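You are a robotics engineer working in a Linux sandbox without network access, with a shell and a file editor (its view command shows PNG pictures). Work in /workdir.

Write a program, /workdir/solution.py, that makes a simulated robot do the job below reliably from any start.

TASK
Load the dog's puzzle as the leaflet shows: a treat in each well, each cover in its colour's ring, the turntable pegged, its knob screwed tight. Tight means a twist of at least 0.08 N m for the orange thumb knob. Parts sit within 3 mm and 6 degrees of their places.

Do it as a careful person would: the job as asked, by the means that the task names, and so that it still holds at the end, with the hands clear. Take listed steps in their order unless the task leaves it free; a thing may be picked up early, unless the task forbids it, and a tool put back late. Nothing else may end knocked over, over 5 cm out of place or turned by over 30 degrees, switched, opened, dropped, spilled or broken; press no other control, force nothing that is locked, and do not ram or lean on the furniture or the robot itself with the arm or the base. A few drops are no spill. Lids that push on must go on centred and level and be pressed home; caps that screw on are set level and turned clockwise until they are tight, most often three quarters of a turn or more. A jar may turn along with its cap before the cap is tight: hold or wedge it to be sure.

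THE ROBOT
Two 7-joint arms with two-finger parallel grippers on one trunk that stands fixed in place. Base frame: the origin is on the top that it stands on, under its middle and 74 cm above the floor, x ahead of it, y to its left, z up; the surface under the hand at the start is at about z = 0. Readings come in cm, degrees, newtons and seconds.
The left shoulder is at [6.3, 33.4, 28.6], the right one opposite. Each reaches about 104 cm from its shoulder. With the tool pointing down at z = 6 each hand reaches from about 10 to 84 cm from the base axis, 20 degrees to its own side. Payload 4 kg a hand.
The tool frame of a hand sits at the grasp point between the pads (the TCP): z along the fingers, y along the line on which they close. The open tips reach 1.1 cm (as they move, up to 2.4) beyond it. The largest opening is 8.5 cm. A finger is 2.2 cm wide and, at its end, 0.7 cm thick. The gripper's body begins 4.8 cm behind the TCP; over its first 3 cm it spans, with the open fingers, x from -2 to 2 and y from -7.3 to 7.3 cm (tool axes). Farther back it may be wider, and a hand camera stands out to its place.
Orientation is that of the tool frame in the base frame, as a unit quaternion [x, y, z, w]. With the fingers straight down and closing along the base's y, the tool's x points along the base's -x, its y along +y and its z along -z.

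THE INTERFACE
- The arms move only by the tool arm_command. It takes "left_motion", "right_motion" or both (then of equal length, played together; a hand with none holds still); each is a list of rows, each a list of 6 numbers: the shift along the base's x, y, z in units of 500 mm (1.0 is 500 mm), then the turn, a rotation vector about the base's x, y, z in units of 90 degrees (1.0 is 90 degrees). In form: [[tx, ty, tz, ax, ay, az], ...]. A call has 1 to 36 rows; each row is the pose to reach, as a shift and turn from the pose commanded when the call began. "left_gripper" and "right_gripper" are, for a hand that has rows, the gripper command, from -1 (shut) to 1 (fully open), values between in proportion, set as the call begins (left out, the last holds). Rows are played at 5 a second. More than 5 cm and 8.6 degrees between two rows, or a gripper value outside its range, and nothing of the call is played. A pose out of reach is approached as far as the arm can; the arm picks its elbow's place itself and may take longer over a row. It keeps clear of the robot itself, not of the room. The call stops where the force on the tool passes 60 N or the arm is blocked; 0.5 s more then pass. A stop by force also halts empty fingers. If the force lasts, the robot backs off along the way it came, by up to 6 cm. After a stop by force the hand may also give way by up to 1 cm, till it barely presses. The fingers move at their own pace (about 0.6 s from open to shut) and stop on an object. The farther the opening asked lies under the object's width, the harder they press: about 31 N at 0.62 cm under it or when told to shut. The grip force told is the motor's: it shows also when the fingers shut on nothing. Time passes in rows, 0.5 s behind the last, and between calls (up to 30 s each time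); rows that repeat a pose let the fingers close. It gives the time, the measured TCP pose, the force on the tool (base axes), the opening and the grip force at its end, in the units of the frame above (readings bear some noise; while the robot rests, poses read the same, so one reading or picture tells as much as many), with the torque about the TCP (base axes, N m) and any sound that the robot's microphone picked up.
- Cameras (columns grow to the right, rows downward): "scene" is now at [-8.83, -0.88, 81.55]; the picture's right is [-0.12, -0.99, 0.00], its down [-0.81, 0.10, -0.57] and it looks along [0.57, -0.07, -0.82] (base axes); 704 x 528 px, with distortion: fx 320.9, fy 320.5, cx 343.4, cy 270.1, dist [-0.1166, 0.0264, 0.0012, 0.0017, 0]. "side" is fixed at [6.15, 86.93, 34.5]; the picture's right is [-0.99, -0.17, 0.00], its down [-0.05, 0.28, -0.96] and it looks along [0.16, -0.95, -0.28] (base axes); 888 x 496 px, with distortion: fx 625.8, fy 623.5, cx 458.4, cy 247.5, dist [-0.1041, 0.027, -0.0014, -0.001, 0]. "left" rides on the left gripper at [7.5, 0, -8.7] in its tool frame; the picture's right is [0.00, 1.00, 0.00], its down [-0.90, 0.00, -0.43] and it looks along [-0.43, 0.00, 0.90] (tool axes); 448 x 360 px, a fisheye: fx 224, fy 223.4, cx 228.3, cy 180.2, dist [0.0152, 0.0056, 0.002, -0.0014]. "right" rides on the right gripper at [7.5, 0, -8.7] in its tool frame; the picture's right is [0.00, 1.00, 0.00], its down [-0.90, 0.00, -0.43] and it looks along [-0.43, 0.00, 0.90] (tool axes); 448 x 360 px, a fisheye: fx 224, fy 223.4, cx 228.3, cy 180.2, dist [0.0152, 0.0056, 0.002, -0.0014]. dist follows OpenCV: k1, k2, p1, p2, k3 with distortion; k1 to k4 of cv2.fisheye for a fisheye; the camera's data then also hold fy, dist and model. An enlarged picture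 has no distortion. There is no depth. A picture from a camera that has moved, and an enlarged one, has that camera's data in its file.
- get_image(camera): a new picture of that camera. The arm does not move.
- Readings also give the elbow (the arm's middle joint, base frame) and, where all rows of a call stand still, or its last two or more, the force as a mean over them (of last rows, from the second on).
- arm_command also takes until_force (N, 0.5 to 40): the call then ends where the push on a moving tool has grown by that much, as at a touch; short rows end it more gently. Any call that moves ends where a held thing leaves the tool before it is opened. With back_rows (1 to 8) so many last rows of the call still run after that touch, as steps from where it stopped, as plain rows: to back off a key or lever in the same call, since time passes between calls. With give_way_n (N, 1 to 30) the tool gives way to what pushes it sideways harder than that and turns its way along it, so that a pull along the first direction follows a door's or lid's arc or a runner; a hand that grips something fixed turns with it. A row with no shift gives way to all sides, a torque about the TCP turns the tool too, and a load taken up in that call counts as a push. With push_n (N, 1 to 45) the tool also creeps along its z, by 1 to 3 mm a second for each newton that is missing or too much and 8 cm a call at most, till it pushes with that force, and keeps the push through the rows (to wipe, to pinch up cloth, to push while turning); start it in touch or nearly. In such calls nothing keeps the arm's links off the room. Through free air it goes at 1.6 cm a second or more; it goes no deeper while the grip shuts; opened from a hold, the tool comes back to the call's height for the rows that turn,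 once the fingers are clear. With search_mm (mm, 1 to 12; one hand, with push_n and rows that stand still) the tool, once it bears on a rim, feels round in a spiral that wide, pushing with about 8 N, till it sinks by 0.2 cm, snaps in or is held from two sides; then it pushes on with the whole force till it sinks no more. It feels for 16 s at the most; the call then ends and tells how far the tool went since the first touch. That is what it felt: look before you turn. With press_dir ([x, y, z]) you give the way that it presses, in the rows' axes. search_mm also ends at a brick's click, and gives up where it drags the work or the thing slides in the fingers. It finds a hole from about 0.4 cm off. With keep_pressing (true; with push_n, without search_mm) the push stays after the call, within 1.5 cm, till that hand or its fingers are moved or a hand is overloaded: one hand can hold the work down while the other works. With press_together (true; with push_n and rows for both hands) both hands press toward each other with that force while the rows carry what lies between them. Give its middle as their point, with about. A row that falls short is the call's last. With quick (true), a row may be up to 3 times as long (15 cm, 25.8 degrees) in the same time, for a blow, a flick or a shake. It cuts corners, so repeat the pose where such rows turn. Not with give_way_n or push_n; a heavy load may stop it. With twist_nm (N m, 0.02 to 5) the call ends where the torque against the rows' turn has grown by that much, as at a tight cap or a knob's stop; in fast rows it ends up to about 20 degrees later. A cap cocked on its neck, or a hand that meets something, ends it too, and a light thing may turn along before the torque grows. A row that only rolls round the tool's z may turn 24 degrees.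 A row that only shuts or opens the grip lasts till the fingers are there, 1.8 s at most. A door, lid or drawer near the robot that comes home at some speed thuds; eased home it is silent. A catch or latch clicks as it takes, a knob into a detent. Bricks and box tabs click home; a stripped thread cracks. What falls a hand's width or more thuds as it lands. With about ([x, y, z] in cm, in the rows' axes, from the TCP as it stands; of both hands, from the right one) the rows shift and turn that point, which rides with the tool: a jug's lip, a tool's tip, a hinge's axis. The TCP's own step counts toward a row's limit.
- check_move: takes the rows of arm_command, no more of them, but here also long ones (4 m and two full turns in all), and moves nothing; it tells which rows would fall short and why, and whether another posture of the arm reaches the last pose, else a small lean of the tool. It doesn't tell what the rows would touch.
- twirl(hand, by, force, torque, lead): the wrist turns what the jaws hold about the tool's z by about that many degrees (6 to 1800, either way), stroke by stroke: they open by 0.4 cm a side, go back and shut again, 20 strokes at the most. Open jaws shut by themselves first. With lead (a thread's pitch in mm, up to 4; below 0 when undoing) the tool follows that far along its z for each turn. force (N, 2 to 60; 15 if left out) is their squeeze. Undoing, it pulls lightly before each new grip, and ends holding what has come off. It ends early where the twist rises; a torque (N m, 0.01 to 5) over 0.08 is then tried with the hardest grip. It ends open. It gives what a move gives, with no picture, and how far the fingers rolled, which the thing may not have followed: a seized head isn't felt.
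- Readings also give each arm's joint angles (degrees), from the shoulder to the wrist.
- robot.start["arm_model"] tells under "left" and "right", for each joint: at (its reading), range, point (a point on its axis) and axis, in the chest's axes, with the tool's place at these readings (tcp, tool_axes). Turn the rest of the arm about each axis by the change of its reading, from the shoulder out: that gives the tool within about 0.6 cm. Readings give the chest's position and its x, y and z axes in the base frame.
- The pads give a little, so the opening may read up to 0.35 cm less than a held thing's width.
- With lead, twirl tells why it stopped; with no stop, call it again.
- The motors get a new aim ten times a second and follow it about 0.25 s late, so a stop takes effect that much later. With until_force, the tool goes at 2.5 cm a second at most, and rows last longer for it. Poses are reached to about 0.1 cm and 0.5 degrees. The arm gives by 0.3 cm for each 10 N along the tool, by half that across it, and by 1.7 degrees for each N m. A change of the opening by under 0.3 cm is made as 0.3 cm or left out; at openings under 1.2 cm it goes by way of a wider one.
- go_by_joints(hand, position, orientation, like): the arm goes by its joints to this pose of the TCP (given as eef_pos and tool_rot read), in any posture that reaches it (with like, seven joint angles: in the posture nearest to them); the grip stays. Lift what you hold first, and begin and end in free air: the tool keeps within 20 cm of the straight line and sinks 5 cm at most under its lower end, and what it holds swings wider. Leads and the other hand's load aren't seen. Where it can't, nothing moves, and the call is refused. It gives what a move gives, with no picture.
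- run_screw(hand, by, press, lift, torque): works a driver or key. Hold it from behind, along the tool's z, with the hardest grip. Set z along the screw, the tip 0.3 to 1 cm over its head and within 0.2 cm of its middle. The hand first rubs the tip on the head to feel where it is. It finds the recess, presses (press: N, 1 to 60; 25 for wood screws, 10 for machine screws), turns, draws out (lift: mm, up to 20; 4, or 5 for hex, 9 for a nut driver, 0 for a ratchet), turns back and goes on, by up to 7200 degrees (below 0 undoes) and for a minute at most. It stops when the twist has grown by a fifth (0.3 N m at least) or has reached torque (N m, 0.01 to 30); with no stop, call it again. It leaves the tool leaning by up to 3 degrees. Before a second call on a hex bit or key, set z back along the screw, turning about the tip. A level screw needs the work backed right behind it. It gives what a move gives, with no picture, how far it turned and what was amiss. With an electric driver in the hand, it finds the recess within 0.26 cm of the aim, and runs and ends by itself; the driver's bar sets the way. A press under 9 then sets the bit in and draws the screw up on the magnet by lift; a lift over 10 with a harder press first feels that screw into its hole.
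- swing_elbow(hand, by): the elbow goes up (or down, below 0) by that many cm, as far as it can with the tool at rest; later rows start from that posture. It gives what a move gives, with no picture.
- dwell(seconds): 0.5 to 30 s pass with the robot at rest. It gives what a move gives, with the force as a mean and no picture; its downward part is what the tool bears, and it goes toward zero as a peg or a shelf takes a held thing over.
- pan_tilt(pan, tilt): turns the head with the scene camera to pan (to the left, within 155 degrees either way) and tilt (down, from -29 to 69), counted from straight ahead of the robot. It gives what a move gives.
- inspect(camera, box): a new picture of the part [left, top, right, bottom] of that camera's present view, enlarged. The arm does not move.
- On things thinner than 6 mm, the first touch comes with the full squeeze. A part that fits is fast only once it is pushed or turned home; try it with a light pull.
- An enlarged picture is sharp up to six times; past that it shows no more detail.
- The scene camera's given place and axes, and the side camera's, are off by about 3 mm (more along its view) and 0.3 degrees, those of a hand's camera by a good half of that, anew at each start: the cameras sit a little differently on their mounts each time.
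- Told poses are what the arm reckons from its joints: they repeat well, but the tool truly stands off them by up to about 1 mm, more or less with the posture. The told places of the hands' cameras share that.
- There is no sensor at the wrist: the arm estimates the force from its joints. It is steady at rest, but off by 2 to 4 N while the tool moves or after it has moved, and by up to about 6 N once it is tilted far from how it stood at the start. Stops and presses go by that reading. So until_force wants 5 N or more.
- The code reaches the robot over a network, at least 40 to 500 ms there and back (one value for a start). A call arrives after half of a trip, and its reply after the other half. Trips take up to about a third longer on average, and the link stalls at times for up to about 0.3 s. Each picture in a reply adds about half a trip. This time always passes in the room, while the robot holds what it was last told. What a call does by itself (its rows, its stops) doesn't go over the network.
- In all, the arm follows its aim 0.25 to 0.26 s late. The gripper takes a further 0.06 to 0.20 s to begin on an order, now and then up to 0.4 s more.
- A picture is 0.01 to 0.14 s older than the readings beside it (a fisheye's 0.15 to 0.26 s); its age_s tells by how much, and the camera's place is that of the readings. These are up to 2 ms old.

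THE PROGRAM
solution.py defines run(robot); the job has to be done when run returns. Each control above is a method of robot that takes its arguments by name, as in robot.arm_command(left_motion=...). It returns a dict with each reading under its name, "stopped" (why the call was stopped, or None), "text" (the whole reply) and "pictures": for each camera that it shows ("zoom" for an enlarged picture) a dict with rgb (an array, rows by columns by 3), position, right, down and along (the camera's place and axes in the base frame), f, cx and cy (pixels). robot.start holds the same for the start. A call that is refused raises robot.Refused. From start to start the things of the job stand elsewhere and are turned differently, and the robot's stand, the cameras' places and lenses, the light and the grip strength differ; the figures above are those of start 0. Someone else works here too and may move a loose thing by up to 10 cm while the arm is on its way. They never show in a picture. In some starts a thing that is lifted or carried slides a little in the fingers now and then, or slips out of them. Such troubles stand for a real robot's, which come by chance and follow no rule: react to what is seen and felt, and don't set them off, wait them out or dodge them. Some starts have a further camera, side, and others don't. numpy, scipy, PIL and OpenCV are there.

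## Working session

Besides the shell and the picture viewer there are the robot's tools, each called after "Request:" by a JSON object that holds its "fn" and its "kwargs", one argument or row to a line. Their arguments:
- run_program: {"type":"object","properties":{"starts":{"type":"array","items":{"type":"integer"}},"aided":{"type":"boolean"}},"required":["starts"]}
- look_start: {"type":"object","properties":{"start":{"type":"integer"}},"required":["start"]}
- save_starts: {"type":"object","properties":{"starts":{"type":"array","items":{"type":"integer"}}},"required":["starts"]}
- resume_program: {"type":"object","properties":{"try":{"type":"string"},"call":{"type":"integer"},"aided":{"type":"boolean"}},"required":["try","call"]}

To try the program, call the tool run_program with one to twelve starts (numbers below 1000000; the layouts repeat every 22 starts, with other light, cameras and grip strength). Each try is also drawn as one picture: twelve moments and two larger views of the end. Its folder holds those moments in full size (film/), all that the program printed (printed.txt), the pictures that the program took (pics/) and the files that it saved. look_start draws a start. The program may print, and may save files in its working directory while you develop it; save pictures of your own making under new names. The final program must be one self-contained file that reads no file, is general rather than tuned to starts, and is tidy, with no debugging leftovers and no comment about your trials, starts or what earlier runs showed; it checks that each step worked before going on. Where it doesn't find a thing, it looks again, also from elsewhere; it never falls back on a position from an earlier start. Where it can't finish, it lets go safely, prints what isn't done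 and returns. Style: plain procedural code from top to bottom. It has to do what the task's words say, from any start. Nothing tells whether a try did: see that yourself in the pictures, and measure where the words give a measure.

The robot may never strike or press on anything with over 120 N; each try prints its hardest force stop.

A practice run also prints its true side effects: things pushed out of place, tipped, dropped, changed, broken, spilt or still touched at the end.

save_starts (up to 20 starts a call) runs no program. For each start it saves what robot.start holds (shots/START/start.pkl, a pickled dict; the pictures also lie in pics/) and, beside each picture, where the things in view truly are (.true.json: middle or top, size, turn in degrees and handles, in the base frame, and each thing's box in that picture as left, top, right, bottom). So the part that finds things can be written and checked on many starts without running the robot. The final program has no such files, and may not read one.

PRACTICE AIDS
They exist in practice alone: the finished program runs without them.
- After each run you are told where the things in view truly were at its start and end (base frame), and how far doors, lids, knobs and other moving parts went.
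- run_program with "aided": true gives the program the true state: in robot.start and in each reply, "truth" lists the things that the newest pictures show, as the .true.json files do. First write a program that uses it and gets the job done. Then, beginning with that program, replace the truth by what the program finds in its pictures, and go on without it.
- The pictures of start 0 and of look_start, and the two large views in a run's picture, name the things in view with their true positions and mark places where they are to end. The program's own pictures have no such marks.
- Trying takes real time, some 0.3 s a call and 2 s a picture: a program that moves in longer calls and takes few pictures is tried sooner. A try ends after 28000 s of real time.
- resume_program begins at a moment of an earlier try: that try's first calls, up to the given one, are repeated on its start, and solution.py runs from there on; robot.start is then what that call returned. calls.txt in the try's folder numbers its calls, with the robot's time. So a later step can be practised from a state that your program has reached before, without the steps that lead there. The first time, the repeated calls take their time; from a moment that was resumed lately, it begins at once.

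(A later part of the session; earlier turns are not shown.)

```bash
cd /workdir && ls && ls dev runs && cat dev/geo.py && cat dev/explib.py
```

```text
dev
pics
runs
shots
solution.py
start0
dev:
explib.py
geo.py

runs:
003_start19
004_start19
005_start19
006_start0
008_start20
009_start12
009_start16
009_start2
009_start3
import numpy as np, cv2, pickle
from scipy.spatial.transform import Rotation as Rot
from scipy.optimize import least_squares
from scipy.ndimage import map_coordinates, gaussian_filter
def proj(cam,P):
    d=P-cam['position']; x,y,z=d@cam['right'],d@cam['down'],d@cam['along']
    m=cam.get('model'); fy=cam.get('fy',cam['f'])
    if m=='fisheye':
        r=np.hypot(x,y)+1e-9; t=np.arctan2(r,z); k=cam['dist']; td=t*(1+k[0]*t**2+k[1]*t**4+k[2]*t**6+k[3]*t**8); a,b=td*x/r,td*y/r
    else:
        a,b=x/z,y/z
        if m=='radial':
            k1,k2,p1,p2,k3=cam['dist']; s=a*a+b*b; g=1+k1*s+k2*s*s+k3*s**3
            a,b=a*g+2*p1*a*b+p2*(s+2*a*a), b*g+p1*(s+2*b*b)+2*p2*a*b
    return np.stack([cam['cx']+cam['f']*a,cam['cy']+fy*b],-1)
def rect(cam,c,yaw,z,hw,hh,s):
    u,v=np.meshgrid(np.arange(-hw,hw,1/s),-np.arange(-hh,hh,1/s))
    a=np.radians(yaw); P=np.stack([c[0]+u*np.cos(a)-v*np.sin(a),c[1]+u*np.sin(a)+v*np.cos(a),u*0+z],-1)
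    q=proj(cam,P).astype(np.float32)
    return cv2.remap(cam['rgb'],q[...,0],q[...,1],cv2.INTER_LINEAR)
def circ(r,z,c=(0,0),n=72):
    a=np.linspace(0,2*np.pi,n,endpoint=False); return np.c_[c[0]+r*np.cos(a),c[1]+r*np.sin(a),np.full(n,z)]
def edges(img,uv,nr,reach):
    s=np.arange(-reach-1,reach+1.01,0.5); t=np.c_[-nr[:,1],nr[:,0]]
    prof=0
    for k in(-1,0,1):
        q=(uv[:,None]+nr[:,None]*s[None,:,None]+k*t[:,None]).astype(np.float32)
        prof=prof+cv2.remap(img,q[...,0],q[...,1],cv2.INTER_LINEAR)/3
    g=np.linalg.norm(prof[:,2:]-prof[:,:-2],axis=2); i=np.clip(g.argmax(1),1,g.shape[1]-2); j=np.arange(len(i))
    a,b,c=g[j,i-1],g[j,i],g[j,i+1]; off=s[1:-1][i]+0.5*np.clip(0.5*(a-c)/(a-2*b+c-1e-9),-1,1)
    ok=(b>=a)&(b>=c)&(b>4)&(uv>reach+2).all(1)&(uv[:,0]<img.shape[1]-reach-3)&(uv[:,1]<img.shape[0]-reach-3)
    return uv+nr*off[:,None],ok,b
def mount(cam,m):
    c=dict(cam); A=np.c_[cam['right'],cam['down'],cam['along']]
    c['position']=cam['position']+A@m[:3]; B=A@Rot.from_rotvec(m[3:]).as_matrix(); c['right'],c['down'],c['along']=B.T
    return c
def hull(cam,P,step=5):
    uv=proj(cam,P); idx=cv2.convexHull(uv.astype(np.float32),returnPoints=False)[:,0]
    a,b=idx,np.roll(idx,-1); L=np.linalg.norm(uv[b]-uv[a],axis=1); cum=np.r_[0,np.cumsum(L)]
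    s=np.arange(0,cum[-1],step); k=np.searchsorted(cum,s,side='right')-1; w=(s-cum[k])/L[k]
    t=(uv[b]-uv[a])[k]/L[k,None]; n=np.c_[t[:,1],-t[:,0]]
    if ((uv[a[k]]-uv.mean(0))*n).sum()<0: n=-n
    return a[k],b[k],w[:,None],n
def ba(views,pieces,x0,reaches=(8,5,3,2,2),extra=None,camf=None,draw=None):
    """pieces(x)-> dict name: world points ; views: list of (cam, names)"""
    x=np.array(x0,float)
    ims=[cv2.GaussianBlur(c['rgb'].astype(np.float32),(0,0),0.7) for c,_ in views]
    for reach in reaches:
        obs=[];W=pieces(x)
        for vi,(cam,names) in enumerate(views):
            cm=camf(cam,x,vi)
            for n in names:
                sel=None
                if isinstance(n,tuple): n,sel=n
                a,b,w,nr=hull(cm,W[n]); uv=proj(cm,W[n][a]*(1-w)+W[n][b]*w)
                e,ok,g=edges(ims[vi],uv,nr,reach)
                if sel: ok&=sel(nr)
                if ok.sum()>5: obs.append((vi,n,a[ok],b[ok],w[ok],nr[ok],e[ok]))
        def res(x,split=False):
            W=pieces(x); cms=[camf(c,x,i) for i,(c,_) in enumerate(views)]
            r=[((proj(cms[vi],W[n][a]*(1-w)+W[n][b]*w)-e)*nr).sum(1) for vi,n,a,b,w,nr,e in obs]
            return r if split else np.concatenate([0.5*np.sign(q)*np.sqrt(np.log1p((q/.5)**2)) for q in r]+([extra(x)] if extra else []))
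        x=least_squares(res,x,max_nfev=12,x_scale='jac').x
    r=res(x,True); st={}
    for o,q in zip(obs,r): st.setdefault(o[1],[]).append(q)
    print({k:round(float(np.median(abs(np.concatenate(v)))),2) for k,v in st.items()})
    if draw:
        W=pieces(x); out=[]
        for vi,(cam,names) in enumerate(views):
            im=cv2.resize(cam['rgb'],None,fx=2,fy=2)
            for n in names:
                n=n[0] if isinstance(n,tuple) else n
                a,b,w,nr=hull(camf(cam,x,vi),W[n]); uv=proj(camf(cam,x,vi),W[n][a]*(1-w)+W[n][b]*w)
                for u in uv: cv2.circle(im,(int(u[0]*2+1),int(u[1]*2+1)),1,(255,0,255),-1)
            out.append(im)
        draw(out)
    return x
import numpy as np, cv2, pickle, time
from scipy.spatial.transform import Rotation as Rot
S={}
def upd(r):
    for k,v in r.items():
        if k not in('pictures',): S[k]=v
    return r
def down(yaw, tilt=0):
    return Rot.from_euler('z',yaw,degrees=True)*Rot.from_euler('y',tilt,degrees=True)*Rot.from_quat([0,1,0,0])
def pose(h): return np.array(S[h+'_eef_pos']), Rot.from_quat(S[h+'_tool_rot'])
def rows(h,p,R,step=4.0,ang=8.0):
    p0,R0=pose(h); d=np.array(p)-p0; rv=(R*R0.inv()).as_rotvec(degrees=True)
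    n=max(1,int(np.ceil(max(np.linalg.norm(d)/step,np.linalg.norm(rv)/ang))))
    return [list(np.r_[d/50,rv/90]*(i+1)/n) for i in range(n)]
def move(robot,h,p,R,g=None,step=4.0,**kw):
    a={h+'_motion':rows(h,p,R,step)}
    if g is not None: a[h+'_gripper']=g
    r=upd(robot.arm_command(**a,**kw))
    print('move',h,np.round(p,2),'->',r[h+'_eef_pos'],r['stopped'],'el',r[h+'_elbow'],r[h+'_joint angles'],'F',r[h+'_wrist_force'],'w',r[h+'_gripper_width'],list(r.get('pictures',{})))
    return r
PICS={}
def keep(name,p,h=None):
    p=dict(p)
    if h: p['tcp']=S[h+'_eef_pos']; p['quat']=S[h+'_tool_rot']
    PICS[name]=p; cv2.imwrite(name+'.png',p['rgb'][:,:,::-1]); pickle.dump(PICS,open('pics.pkl','wb'))
def fish(cam,P):
    d=np.atleast_2d(P)-cam['position']; x,y,z=d@cam['right'],d@cam['down'],d@cam['along']
    r=np.hypot(x,y); t=np.arctan2(r,z); k=cam['dist']; td=t*(1+k[0]*t**2+k[1]*t**4+k[2]*t**6+k[3]*t**8)
    return np.c_[cam['cx']+cam['f']*td*x/r,cam['cy']+cam['fy']*td*y/r]
def zoom(robot,h,name,P,half):
    cam=robot.get_image(camera=h)['pictures'][h]; keep(name+'_w',cam,h)
    u,v=fish(cam,np.array(P,float))[0]
    r=robot.inspect(camera=h,box=[int(u-half),int(v-half*.8),int(u+half),int(v+half*.8)])
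    p=r['pictures']['zoom']; keep(name,p,h)

def rad(cam,P):
    d=np.array(P)-cam['position']; a,b=d@cam['right']/(d@cam['along']),d@cam['down']/(d@cam['along']); k=cam['dist']; s=a*a+b*b; g=1+k[0]*s+k[1]*s*s
    return cam['cx']+cam['f']*a*g,cam['cy']+cam['fy']*b*g
def posture(h,p,R):
    s=1 if h=='left' else -1
    a,b=42.1,31.45
    d=np.array(p)-30.95*R.as_matrix()[:,2]-[6,33*s,28.58]
    n=np.linalg.norm(d); az=np.arctan2(d[1],d[0])
    q4=np.arccos(np.clip((n*n-a*a-b*b)/(2*a*b),-1,1)); q2=np.arccos(d[2]/n)-np.arctan2(b*np.sin(q4),a+b*np.cos(q4))
    al,be,ga=(Rot.from_euler('ZY',[az,q2+q4]).inv()*R).as_euler('ZYZ',degrees=True)
    return [float(x) for x in [-s*np.degrees(az),np.degrees(q2),0,np.degrees(q4),s*al,be,(s*ga+360)%360-180]]
def goj(robot,h,p,R):
    q=posture(h,p,R); t=S['time']
    try: r=upd(robot.go_by_joints(hand=h,position=[float(x) for x in p],orientation=list(R.as_quat()),like=q))
    except Exception as e: print('goj refused',e); return
    print('goj',h,np.round(p,2),'->',r[h+'_eef_pos'],r['stopped'],'dt',round(r['time']-t,1),'like',np.round(q).tolist(),r[h+'_joint angles'],'ang',round((pose(h)[1]*R.inv()).magnitude()*57.3,2))
```

```bash
cd /workdir && cat solution.py | head -150; ls shots/0 shots/0/pics; cat shots/0/pics/000_scene.true.json | head -80
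```

```text
import numpy as np, cv2, pickle, time
from scipy.spatial.transform import Rotation as Rot
S={}
def upd(r):
    for k,v in r.items():
        if k not in('pictures',): S[k]=v
    return r
def down(yaw, tilt=0):
    return Rot.from_euler('z',yaw,degrees=True)*Rot.from_euler('y',tilt,degrees=True)*Rot.from_quat([0,1,0,0])
def pose(h): return np.array(S[h+'_eef_pos']), Rot.from_quat(S[h+'_tool_rot'])
def rows(h,p,R,step=4.0,ang=8.0):
    p0,R0=pose(h); d=np.array(p)-p0; rv=(R*R0.inv()).as_rotvec(degrees=True)
    n=max(1,int(np.ceil(max(np.linalg.norm(d)/step,np.linalg.norm(rv)/ang))))
    return [list(np.r_[d/50,rv/90]*(i+1)/n) for i in range(n)]
def move(robot,h,p,R,g=None,step=4.0,**kw):
    a={h+'_motion':rows(h,p,R,step)}
    if g is not None: a[h+'_gripper']=g
    r=upd(robot.arm_command(**a,**kw))
    print('move',h,np.round(p,2),'->',r[h+'_eef_pos'],r['stopped'],'el',r[h+'_elbow'],r[h+'_joint angles'],'F',r[h+'_wrist_force'],'w',r[h+'_gripper_width'],list(r.get('pictures',{})))
    return r
PICS={}
def keep(name,p,h=None):
    p=dict(p)
    if h: p['tcp']=S[h+'_eef_pos']; p['quat']=S[h+'_tool_rot']
    PICS[name]=p; cv2.imwrite(name+'.png',p['rgb'][:,:,::-1]); pickle.dump(PICS,open('pics.pkl','wb'))
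def fish(cam,P):
    d=np.atleast_2d(P)-cam['position']; x,y,z=d@cam['right'],d@cam['down'],d@cam['along']
    r=np.hypot(x,y); t=np.arctan2(r,z); k=cam['dist']; td=t*(1+k[0]*t**2+k[1]*t**4+k[2]*t**6+k[3]*t**8)
    return np.c_[cam['cx']+cam['f']*td*x/r,cam['cy']+cam['fy']*td*y/r]
def zoom(robot,h,name,P,half):
    cam=robot.get_image(camera=h)['pictures'][h]; keep(name+'_w',cam,h)
    u,v=fish(cam,np.array(P,float))[0]
    r=robot.inspect(camera=h,box=[int(u-half),int(v-half*.8),int(u+half),int(v+half*.8)])
    p=r['pictures']['zoom']; keep(name,p,h)

def rad(cam,P):
    d=np.array(P)-cam['position']; a,b=d@cam['right']/(d@cam['along']),d@cam['down']/(d@cam['along']); k=cam['dist']; s=a*a+b*b; g=1+k[0]*s+k[1]*s*s
    return cam['cx']+cam['f']*a*g,cam['cy']+cam['fy']*b*g
def posture(h,p,R):
    s=1 if h=='left' else -1
    a,b=42.1,31.45
    d=np.array(p)-30.95*R.as_matrix()[:,2]-[6,33*s,28.58]
    n=np.linalg.norm(d); az=np.arctan2(d[1],d[0])
    q4=np.arccos(np.clip((n*n-a*a-b*b)/(2*a*b),-1,1)); q2=np.arccos(d[2]/n)-np.arctan2(b*np.sin(q4),a+b*np.cos(q4))
    al,be,ga=(Rot.from_euler('ZY',[az,q2+q4]).inv()*R).as_euler('ZYZ',degrees=True)
    return [float(x) for x in [-s*np.degrees(az),np.degrees(q2),0,np.degrees(q4),s*al,be,(s*ga+360)%360-180]]
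def goj(robot,h,p,R):
    q=posture(h,p,R); t=S['time']
    try: r=upd(robot.go_by_joints(hand=h,position=[float(x) for x in p],orientation=list(R.as_quat()),like=q))
    except Exception as e: print('goj refused',e); return
    print('goj',h,np.round(p,2),'->',r[h+'_eef_pos'],r['stopped'],'dt',round(r['time']-t,1),'like',np.round(q).tolist(),r[h+'_joint angles'],'ang',round((pose(h)[1]*R.inv()).magnitude()*57.3,2))
def G(w): return w/8.5*2-1
def best(h,p,yaws):
    return min(yaws,key=lambda y:abs(posture(h,p,down(y))[6]))
def tiles(robot,tag):
    r=robot.get_image(camera='scene'); keep(tag,r['pictures']['scene']); PICS[tag]['truth']=r['truth']
    for n,box in [('L',[110,130,370,370]),('R',[334,130,594,370])]:
        keep(tag+n,robot.inspect(camera='scene',box=box)['pictures']['zoom'])
    return r['truth']
def run(robot):
    upd(robot.start); t0=time.time()
    goj(robot,'right',[32,-35,62],down(180,30))
    goj(robot,'left',[32,35,62],down(180,30))
    upd(robot.pan_tilt(pan=0,tilt=64))
    truth=tiles(robot,'scene')
    for h in('left','right'): keep('park'+h,robot.get_image(camera=h)['pictures'][h],h)
    def find(n,k=0):
        r=robot.get_image(camera=h); L=[t for t in r['truth'] if t['name']==n]; return L[k] if len(L)>k else None
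    for h,names in [('left',[('locking peg',5.4,2.2),('orange thumb knob',2.85,3.2),('yellow puzzle cover',3.4,4.7)]),('right',[('dog treat',3.55,1.7),('red puzzle cover',3.4,4.7),('green puzzle cover',3.4,4.7)])]:
        for n,zt,w in names:
            L=[t for t in truth if t['name']==n]
            if not L: continue
            t=L[0]; c=np.array(t['centre']); d=c[:2]-[6,33 if h=='left' else -33]
            if not 25<np.linalg.norm(d)<68: continue
            y=best(h,c,[t['yaw']+90*k for k in range(4)]) if w<2 else np.degrees(np.arctan2(d[1],d[0]))+100
            R=down(y); goj(robot,h,[c[0],c[1],12],R); tag=n.split()[0]
            t2=find(n); 
            if t2 is None or np.linalg.norm(np.array(t2['centre'])-c)>.5: print('MOVED',n,c,t2); continue
            zoom(robot,h,tag+'_a',c,45); PICS[tag+'_a']['truth']=t
            move(robot,h,np.r_[c[:2],zt+2],R,g=G(w+2)); move(robot,h,np.r_[c[:2],zt],R); move(robot,h,*pose(h),g=-1)
            r=move(robot,h,np.r_[c[:2],zt+9.5],R)
            if r['stopped']: print('SLIP',r['text'][-200:])
            if w<2: move(robot,h,np.r_[c[0]+10,c[1],zt+9.5],R)
            zoom(robot,h,tag+'_h',pose(h)[0]-[0,0,zt-c[2]],60)
            move(robot,h,*pose(h),g=1); robot.dwell(seconds=3); t=find(n); print('DROP',n,c,t)
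            if t:
                try: zoom(robot,h,tag+'_d',t['centre'],50); PICS[tag+'_d']['truth']=t
                except Exception as e: print(e)
        goj(robot,h,[32,35 if h=='left' else -35,62],down(180,30))
    tiles(robot,'end')
    print(time.time()-t0)
shots/0:
pics
start.pkl

shots/0/pics:
000_left.json
000_left.png
000_left.true.json
000_right.json
000_right.png
000_right.true.json
000_scene.json
000_scene.png
000_scene.true.json
000_side.json
000_side.png
000_side.true.json
{"time_s": 0.0, "things": [{"name": "puzzle board", "centre": [24.3, -12.0, 3.2], "size": [31.6, 17.6, 6.4], "yaw": -101.0, "tilt": 0, "foot_top_z": [0.0, 6.5], "box": [306, 301, 433, 373]}, {"name": "dog treat", "centre": [33.2, -37.9, 1.3], "size": [1.7, 1.7, 1.7], "yaw": -97.0, "tilt": 0, "foot_top_z": [0.4, 2.1], "box": [448, 294, 455, 301]}, {"name": "dog treat", "centre": [32.0, -43.0, 1.3], "size": [1.7, 1.7, 1.7], "yaw": -117.0, "tilt": 0, "foot_top_z": [0.4, 2.1], "box": [465, 295, 472, 303]}, {"name": "dog treat", "centre": [30.3, -47.9, 1.3], "size": [1.7, 1.7, 1.7], "yaw": -85.0, "tilt": 0, "foot_top_z": [0.4, 2.1], "box": [482, 297, 491, 306]}, {"name": "dog treat", "centre": [27.5, -39.0, 1.3], "size": [1.7, 1.7, 1.7], "yaw": -110.0, "tilt": 0, "foot_top_z": [0.4, 2.1], "box": [458, 310, 465, 318]}, {"name": "dog treat", "centre": [26.0, -44.2, 1.3], "size": [1.7, 1.7, 1.7], "yaw": -91.0, "tilt": 0, "foot_top_z": [0.4, 2.1], "box": [476, 312, 484, 321]}, {"name": "red puzzle cover", "centre": [20.8, -57.9, 1.9], "size": [4.7, 4.7, 3.7], "yaw": 139.0, "tilt": 0, "foot_top_z": [0.0, 3.7]}, {"name": "yellow puzzle cover", "centre": [34.3, 36.6, 1.9], "size": [4.7, 4.7, 3.7], "yaw": 33.0, "tilt": 0, "foot_top_z": [0.0, 3.7], "box": [182, 312, 202, 332]}, {"name": "green puzzle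 cover", "centre": [43.9, -24.5, 1.9], "size": [4.7, 4.7, 3.7], "yaw": 145.0, "tilt": 0, "foot_top_z": [0.0, 3.7], "box": [390, 262, 406, 281]}, {"name": "puzzle turntable", "centre": [19.5, 16.5, 1.0], "size": [14.9, 14.9, 2.0], "yaw": 69.0, "tilt": 0, "foot_top_z": [0.0, 2.1], "box": [234, 339, 292, 398]}, {"name": "locking peg", "centre": [40.3, 2.2, 2.6], "size": [2.2, 2.2, 5.2], "yaw": -101.0, "tilt": 0, "foot_top_z": [0.0, 5.2], "box": [307, 282, 316, 295]}, {"name": "orange thumb knob", "centre": [48.7, 8.2, 0.9], "size": [3.2, 3.2, 1.8], "yaw": -161.0, "tilt": 0, "foot_top_z": [0.0, 1.8], "box": [285, 265, 297, 277]}, {"name": "leaflet", "centre": [62.9, -13.5, 13.3], "size": [42.0, 19.3, 26.5], "yaw": -90.0, "tilt": 0, "foot_top_z": [0.0, 26.5], "box": [279, 151, 426, 260]}, {"name": "treat tray", "centre": [29.3, -42.3, 0.4], "size": [17.0, 12.5, 0.8], "yaw": -105.0, "tilt": 0, "foot_top_z": [0.0, 0.8], "box": [439, 287, 500, 332]}]}
```

```bash
cd /workdir && ls runs/009_start2 runs/009_start2/pics | head -100; cat runs/009_start2/calls.txt | head -40; cat runs/009_start2/printed.txt | cut -c1-250 | head -60
```

```text
runs/009_start2:
calls.txt
dog_a.png
dog_a_w.png
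dog_d.png
dog_d_w.png
dog_h.png
dog_h_w.png
end.png
endL.png
endR.png
film
film.png
green_a.png
green_a_w.png
green_d.png
green_d_w.png
green_h.png
green_h_w.png
locking_a.png
locking_a_w.png
locking_d.png
locking_d_w.png
locking_h.png
locking_h_w.png
orange_a.png
orange_a_w.png
orange_d.png
orange_d_w.png
orange_h.png
orange_h_w.png
parkleft.png
parkright.png
pics
pics.pkl
printed.txt
red_a.png
red_a_w.png
red_d.png
red_d_w.png
red_h.png
red_h_w.png
scene.png
sceneL.png
sceneR.png
solution.py
yellow_a.png
yellow_a_w.png
yellow_d.png
yellow_d_w.png
yellow_h.png
yellow_h_w.png

runs/009_start2/pics:
000_left.json
000_left.png
000_right.json
000_right.png
000_scene.json
000_scene.png
000_side.json
000_side.png
006_scene.json
006_scene.png
007_zoom.json
007_zoom.png
008_zoom.json
008_zoom.png
009_left.json
009_left.png
010_right.json
010_right.png
013_left.json
013_left.png
014_left.json
014_left.png
015_zoom.json
015_zoom.png
021_left.json
021_left.png
022_zoom.json
022_zoom.png
026_left.json
026_left.png
027_left.json
027_left.png
028_zoom.json
028_zoom.png
030_left.json
030_left.png
031_left.json
031_left.png
032_zoom.json
032_zoom.png
038_left.json
038_left.png
039_zoom.json
039_zoom.png
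043_left.json
043_left.png
1 7.3 s go_by_joints
2 14.9 s go_by_joints
3 16.2 s pan_tilt
4 16.4 s get_image
5 16.6 s inspect
6 16.9 s inspect
7 17.1 s get_image
8 17.4 s get_image
9 21.9 s go_by_joints
10 22.1 s get_image
11 22.3 s get_image
12 22.6 s inspect
13 24.2 s arm_command
14 25.1 s arm_command
15 27.1 s arm_command
16 28.3 s arm_command
17 28.4 s get_image
18 28.7 s inspect
19 30.2 s arm_command
20 33.9 s dwell
21 34.1 s get_image
22 34.3 s get_image
23 34.5 s inspect
24 36.8 s go_by_joints
25 37.0 s get_image
26 37.2 s get_image
27 37.4 s inspect
28 38.6 s arm_command
29 39.4 s arm_command
30 41.2 s arm_command
31 42.6 s arm_command
32 42.7 s get_image
33 43.0 s inspect
34 44.5 s arm_command
35 48.2 s dwell
36 48.4 s get_image
37 48.6 s get_image
38 48.8 s inspect
39 50.4 s go_by_joints
40 50.5 s get_image
goj right [ 32 -35  62] -> [31.99, -34.96, 62.02] None dt 7.3 like [-11.0, -18.0, 0.0, 68.0, -5.0, 101.0, 8.0] [-10.0, -18.4, 0.4, 68.2, -5.0, 100.6, 8.2] ang 0.12
goj left [32 35 62] -> [32.01, 35.02, 62.03] None dt 7.6 like [-11.0, -18.0, 0.0, 68.0, -5.0, 101.0, 8.0] [-11.2, -18.3, 0.0, 67.9, -5.5, 100.8, 8.6] ang 0.15
goj left [48.8 45.1 12. ] -> [48.78, 45.13, 11.97] None dt 5.7 like [-16.0, 31.0, 0.0, 103.0, -0.0, 46.0, 80.0] [-16.1, 31.0, -0.1, 102.6, 0.0, 46.3, 80.1] ang 0.16
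move left [48.8 45.1  7.4] -> [48.79, 45.11, 7.41] None el [29.5, 40.41, 62.7] [-16.1, 35.8, -0.3, 104.9, 0.2, 39.3, 79.9] F [-0.4, -0.7, 0.5] w 4.24 []
move left [48.8 45.1  5.4] -> [48.8, 45.04, 5.41] None el [30.68, 40.7, 61.79] [-16.2, 38.0, -0.5, 105.9, 0.5, 36.1, 80.0] F [-0.4, 0.0, 1.3] w 4.24 []
move left [48.8  45.04  5.41] -> [48.79, 45.04, 5.43] None el [30.68, 40.7, 61.79] [-16.2, 37.9, -0.5, 105.9, 0.5, 36.1, 80.0] F [-0.5, -0.1, 1.2] w 2.16 []
move left [48.8 45.1 14.9] -> [48.76, 45.13, 14.92] None el [24.98, 39.21, 65.61] [-16.6, 28.4, -1.0, 100.5, 0.8, 51.1, 79.4] F [0.5, -0.1, -0.1] w 2.16 []
move left [48.76 45.13 14.92] -> [48.81, 45.12, 14.88] None el [25.09, 39.19, 65.61] [-16.5, 28.5, -1.0, 100.4, 0.8, 51.1, 79.3] F [0.0, -0.3, 0.5] w 8.52 []
DROP locking peg [48.8 45.1  2.6] {'name': 'locking peg', 'centre': [48.0, 42.4, 1.1], 'size': [2.2, 2.2, 5.2], 'yaw': 164.0, 'tilt': 91, 'foot_top_z': [-0.4, 2.6]}
goj left [48.2 22.4 12. ] -> [48.18, 22.37, 11.96] None dt 6.6 like [14.0, 30.0, 0.0, 104.0, 0.0, 45.0, 80.0] [14.8, 30.1, 1.1, 104.3, -0.7, 45.7, 80.8] ang 0.12
move left [48.2  22.4   4.85] -> [48.25, 22.45, 4.9] None el [31.19, 27.18, 61.8] [14.1, 37.9, 0.4, 107.6, -0.6, 34.6, 80.6] F [0.3, -0.7, 0.9] w 5.24 []
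move left [48.2  22.4   2.85] -> [48.13, 22.43, 2.83] None el [32.51, 26.9, 60.71] [14.2, 40.2, 0.3, 108.7, -0.4, 31.1, 80.4] F [-0.5, 0.8, 0.3] w 5.24 []
move left [48.13 22.43  2.83] -> [48.15, 22.4, 2.84] None el [32.39, 26.8, 60.68] [14.2, 40.2, 0.3, 108.8, -0.3, 30.9, 80.3] F [0.0, 0.0, 0.2] w 3.16 []
move left [48.2  22.4  12.35] -> [48.2, 22.4, 12.39] None el [26.4, 28.7, 65.09] [13.4, 29.7, -0.7, 104.2, 0.4, 46.0, 80.3] F [-0.8, -0.2, -0.9] w 3.16 []
move left [48.2  22.4  12.39] -> [48.22, 22.38, 12.34] None el [26.4, 28.7, 65.09] [13.4, 29.8, -0.7, 104.2, 0.3, 45.9, 80.3] F [-1.0, -0.1, -0.7] w 8.52 []
DROP orange thumb knob [48.2 22.4  0.9] {'name': 'orange thumb knob', 'centre': [48.2, 23.4, 0.9], 'size': [3.2, 3.2, 1.8], 'yaw': -180.0, 'tilt': 0, 'foot_top_z': [0.0, 1.8]}
goj left [46.  10.6 12. ] -> [45.96, 10.64, 11.91] None dt 5.9 like [29.0, 32.0, 0.0, 100.0, 0.0, 48.0, 80.0] [27.8, 32.6, -2.0, 99.8, 1.5, 47.7, 78.9] ang 0.12
move left [46.  10.6  5.4] -> [46.06, 10.53, 5.43] None el [29.88, 21.2, 61.19] [27.5, 39.3, -2.3, 102.7, 2.1, 38.0, 78.4] F [-0.2, 0.0, 0.8] w 6.72 []
move left [46.  10.6  3.4] -> [45.99, 10.67, 3.45] None el [31.01, 20.7, 60.11] [27.4, 41.5, -2.3, 103.6, 2.4, 35.0, 78.2] F [0.4, 0.1, 0.5] w 6.72 []
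move left [45.99 10.67  3.45] -> [45.97, 10.68, 3.47] None el [30.9, 20.7, 60.21] [27.4, 41.4, -2.3, 103.7, 2.4, 35.0, 78.2] F [1.0, 0.5, 0.5] w 4.68 []
move left [46.  10.6 12.9] -> [45.98, 10.58, 12.89] None el [25.7, 22.98, 64.41] [28.4, 31.6, -1.4, 99.3, 1.3, 49.1, 78.8] F [0.4, -0.1, -1.1] w 4.68 []
move left [45.98 10.58 12.89] -> [45.99, 10.57, 12.9] None el [25.7, 22.98, 64.41] [28.4, 31.6, -1.4, 99.3, 1.4, 49.1, 78.8] F [0.2, -0.1, -0.3] w 8.52 []
DROP yellow puzzle cover [46.  10.6  1.9] {'name': 'yellow puzzle cover', 'centre': [46.3, 10.4, 1.9], 'size': [4.7, 4.7, 3.7], 'yaw': -171.0, 'tilt': 0, 'foot_top_z': [0.0, 3.7]}
goj left [32 35 62] -> [32.0, 35.03, 62.01] None dt 8.8 like [-11.0, -18.0, 0.0, 68.0, -5.0, 101.0, 8.0] [-10.1, -18.4, 0.5, 68.2, -5.2, 100.6, 8.2] ang 0.16
goj right [ 25.9 -10.9  12. ] -> [25.88, -10.95, 12.01] None dt 4.2 like [48.0, 17.0, 0.0, 129.0, -0.0, 34.0, 15.0] [45.6, 16.6, -2.6, 129.1, 1.4, 34.2, 13.7] ang 0.07
move right [ 25.9  -10.9    5.55] -> [25.94, -10.87, 5.56] None el [19.7, -19.5, 66.0] [46.2, 27.1, -1.9, 133.0, 2.5, 20.1, 12.5] F [-1.6, -1.1, -0.3] w 3.76 []
move right [ 25.9  -10.9    3.55] -> [25.9, -10.9, 3.54] None el [21.2, -17.8, 64.8] [46.5, 30.7, -1.7, 134.0, 3.0, 15.5, 12.5] F [-2.3, -1.1, 1.2] w 3.76 []
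move right [ 25.9  -10.9    3.54] -> [25.9, -10.9, 3.54] None el [21.11, -17.8, 64.8] [46.5, 30.6, -1.6, 134.0, 3.0, 15.4, 12.5] F [-2.7, -1.4, 1.0] w 1.64 []
move right [ 25.9  -10.9   13.05] -> [25.85, -10.89, 13.07] None el [13.82, -25.4, 69.2] [47.3, 15.0, -1.0, 128.3, 1.0, 36.6, 13.8] F [-2.2, -0.3, -0.2] w 1.64 []
move right [ 35.9  -10.9   13.05] -> [35.94, -10.92, 13.03] None el [19.51, -23.9, 67.4] [35.9, 22.8, -0.2, 115.4, -0.2, 42.0, 27.1] F [-1.9, -0.5, -1.7] w 1.64 []
move right [ 35.94 -10.92  13.03] -> [35.93, -10.91, 13.01] None el [19.51, -23.9, 67.4] [36.0, 22.7, -0.2, 115.5, -0.1, 41.7, 26.9] F [-1.5, -0.4, -1.5] w 8.52 []
DROP dog treat [ 25.9 -10.9   1.3] {'name': 'dog treat', 'centre': [35.9, -10.9, 0.9], 'size': [1.7, 1.7, 1.7], 'yaw': -117.0, 'tilt': 0, 'foot_top_z': [0.0, 1.7]}
goj right [ 34.9 -18.3  12. ] -> [34.86, -18.29, 11.98] None dt 10.6 like [27.0, 19.0, 0.0, 125.0, 0.0, 36.0, -80.0] [28.5, 19.2, 1.9, 124.6, -0.6, 36.2, -79.1] ang 0.36
move right [ 34.9 -18.3   5.4] -> [34.94, -18.31, 5.41] None el [24.3, -24.01, 65.42] [27.6, 28.9, 1.4, 128.5, -2.3, 22.5, -77.7] F [-1.9, -0.8, -0.6] w 6.72 []
move right [ 34.9 -18.3   3.4] -> [34.87, -18.34, 3.37] None el [26.2, -23.22, 64.2] [27.3, 32.3, 1.1, 129.3, -2.5, 18.5, -76.9] F [-0.3, -1.2, -0.5] w 6.72 []
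move right [ 34.87 -18.34   3.37] -> [34.83, -18.31, 3.39] None el [26.21, -23.09, 64.2] [27.4, 32.2, 1.1, 129.4, -2.5, 18.4, -77.0] F [-1.4, -1.5, -0.7] w 4.68 []
move right [ 34.9 -18.3  12.9] -> [34.93, -18.32, 12.89] None el [17.7, -27.2, 68.59] [28.6, 18.0, 2.7, 123.9, -1.7, 38.1, -77.7] F [-0.7, 0.2, -1.4] w 4.68 []
move right [ 34.93 -18.32  12.89] -> [34.95, -18.34, 12.93] None el [17.7, -27.1, 68.59] [29.0, 18.1, 2.8, 123.7, -1.3, 38.4, -78.2] F [-1.5, 0.3, 0.2] w 8.48 []
DROP red puzzle cover [ 34.9 -18.3   1.9] {'name': 'red puzzle cover', 'centre': [33.6, -16.9, 1.9], 'size': [4.7, 4.7, 3.7], 'yaw': 8.0, 'tilt': 0, 'foot_top_z': [0.0, 3.7]}
goj right [48.  -1.3 12. ] -> [47.97, -1.26, 12.02] None dt 6.9 like [37.0, 40.0, 0.0, 85.0, -0.0, 55.0, -80.0] [37.4, 39.7, 0.8, 85.1, -0.6, 55.3, -79.7] ang 0.34
move right [48.  -1.3  5.4] -> [48.07, -1.36, 5.42] None el [30.09, -15.39, 58.2] [37.2, 45.2, 0.7, 88.8, -0.9, 45.7, -78.7] F [-0.5, -0.6, 0.9] w 6.68 []
move right [48.  -1.3  3.4] -> [47.94, -1.27, 3.32] None el [30.8, -14.4, 57.1] [37.8, 47.3, 1.2, 89.1, -0.8, 43.5, -79.2] F [-1.6, -0.7, -1.1] w 6.68 []
move right [47.94 -1.27  3.32] -> [47.93, -1.27, 3.3] None el [30.8, -14.4, 57.1] [37.9, 47.3, 1.3, 89.2, -0.9, 43.5, -79.4] F [-0.1, -0.2, -0.5] w 4.64 []
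move right [48.  -1.3 12.9] -> [48.04, -1.33, 12.99] None el [27.21, -17.3, 61.29] [37.8, 38.9, 1.5, 84.7, -1.2, 56.4, -78.9] F [-2.1, -1.5, -0.1] w 4.64 []
move right [48.04 -1.33 12.99] -> [48.05, -1.33, 12.91] None el [27.19, -17.22, 61.31] [37.8, 38.9, 1.5, 84.8, -1.2, 56.3, -78.9] F [-2.0, -1.5, 0.2] w 8.52 []
DROP green puzzle cover [48.  -1.3  1.9] {'name': 'green puzzle cover', 'centre': [48.1, -1.4, 1.9], 'size': [4.7, 4.7, 3.7], 'yaw': 87.0, 'tilt': 0, 'foot_top_z': [0.0, 3.7]}
goj right [ 32 -35  62] -> [31.95, -34.99, 62.0] None dt 9.7 like [-11.0, -18.0, 0.0, 68.0, -5.0, 101.0, 8.0] [-9.9, -18.5, 0.7, 68.3, -5.2, 100.6, 8.3] ang 0.12
166.9471492767334
```

View /workdir/start0/pics/000_scene.png

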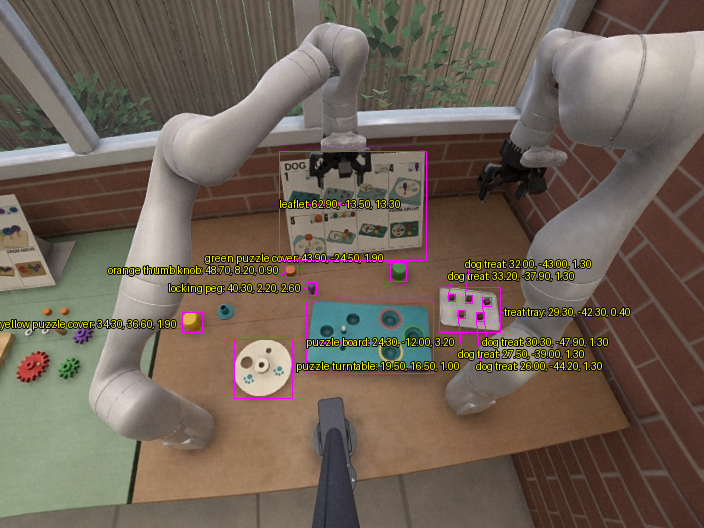

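```bash
cd /workdir && python3 -c "
import cv2,numpy as np
d='runs/009_start3/'
a=[cv2.imread(d+n+'.png') for n in ['scene','sceneL','sceneR','parkleft','parkright']]
print([x.shape for x in a])
top=np.hstack([cv2.resize(a[1],(600,int(600*a[1].shape[0]/a[1].shape[1]))),cv2.resize(a[2],(600,int(600*a[2].shape[0]/a[2].shape[1])))])
bot=np.hstack([cv2.resize(a[3],(600,482)),cv2.resize(a[4],(600,482))])
cv2.imwrite('/tmp/v.png',np.vstack([top,bot]))
"
python3 -c "
import pickle
s=pickle.load(open('/workdir/shots/0/start.pkl','rb'))
for k,v in s.items():
    if k not in('pictures','truth'): print(k, str(v)[:1500 if k=='arm_model' else 300])
"
```

```text
[(528, 704, 3), (525, 704, 3), (525, 704, 3), (360, 448, 3), (360, 448, 3)]
stopped None
text time: 0.0
left_eef_pos: [53.78, -7.98, 29.24]
left_tool_rot: [-0.001, 1.0, 0.0, 0.0]
left_wrist_force: [0.0, 0.0, 0.0]
left_wrist_torque: [0.0, 0.0, 0.0]
left_gripper_width: 8.51
left_gripper_force: 0.0
left_joint angles: [36.3, 49.9, -15.9, 33.2, 12.2, 97.8, 135.0]
left_elbow: [32.22, 14.51, 55.8]

time 0.0
left_eef_pos [53.78, -7.98, 29.24]
left_tool_rot [-0.001, 1.0, 0.0, 0.0]
left_wrist_force [0.0, 0.0, 0.0]
left_wrist_torque [0.0, 0.0, 0.0]
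left_gripper_width 8.51
left_gripper_force 0.0
left_joint angles [36.3, 49.9, -15.9, 33.2, 12.2, 97.8, 135.0]
left_elbow [32.22, 14.51, 55.8]
right_eef_pos [42.03, -44.63, 31.79]
right_tool_rot [0.0, 1.0, 0.0, 0.0]
right_wrist_force [0.0, 0.0, 0.0]
right_wrist_torque [0.0, 0.0, 0.0]
right_gripper_width 8.51
right_gripper_force 0.1
right_joint angles [23.0, 12.4, 51.3, 94.7, -9.9, 77.6, -150.2]
right_elbow [15.09, -30.01, 69.6]
chest position [0.01, 0.01, 28.58]
chest axes [[1.0, 0.0004, 0.0], [-0.0004, 1.0, 0.0], [0.0, 0.0, 1.0]]
head pan, tilt [-7.0, 55.0]
arm_model {'left': {'at': [36.27, 49.94, -15.92, 33.18, 12.22, 97.79, 134.98], 'range': [[-175.0, 175.0], [-126.0, 126.0], [-175.0, 175.0], [2.0, 145.0], [-175.0, 175.0], [-117.0, 117.0], [-175.0, 175.0]], 'point': [[6.0, 33.0, -12.83], [6.32, 33.43, 0.0], [19.68, 24.42, 13.54], [32.21, 14.47, 27.22], [46.36, -0.55, 30.19], [53.77, -7.98, 31.63], [53.76, -8.0, 14.88]], 'axis': [[0.0, 0.0, -1.0], [0.5915, 0.8063, 0.0], [0.6171, -0.4527, 0.6436], [0.7112, 0.6709, -0.2099], [0.7008, -0.7003, 0.136], [0.7069, 0.7073, -0.0001], [0.0001, -0.0003, -1.0]], 'slides': [False, False, False, False, False, False, False], 'tcp': [53.76, -8.01, 0.68], 'tool_axes': [[-1.0, -0.0007, -0.0001], [-0.0007, 1.0, -0.0003], [0.0001, -0.0003, -1.0]]}, 'right': {'at': [22.97, 12.38, 51.3, 94.71, -9.88, 77.63, -150.21], 'range': [[-175.0, 175.0], [-126.0, 126.0], [-175.0, 175.0], [2.0, 145.0], [-175.0, 175.0], [-117.0, 117.0], [-175.0, 175.0]], 'point': [[6.0, -33.0, -12.83], [6.21, -33.49, 0.0], [10.61, -32.32, 20.55], [15.06, -30.01, 40.99], [33.02, -39.57, 36.43], [42.0, -44.7, 34.17], [42.02, -44.68, 17.42]], 'axis': [[0.0, 0.0, 1.0], [-0.3902, 0.9207, 0.0], [-0.1974, -0.0836, -0.9768], [0.4579, 0.8731, -0.1673], [-0.8477, 0.4855, 0.2138],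 [0.4971, 0.8677, 0.0003], [-0.0005, 0.0, 1.0]], 'slides': [False, False, False, False, False, False, False], 'tcp': [42.03, -44.68, 3.22], 'tool_axes': [[-1.0, 0.0002, -0.0005], [0.0002, 1.0, 0.0], [0.0005, 0.0, -1.0]]}}
```

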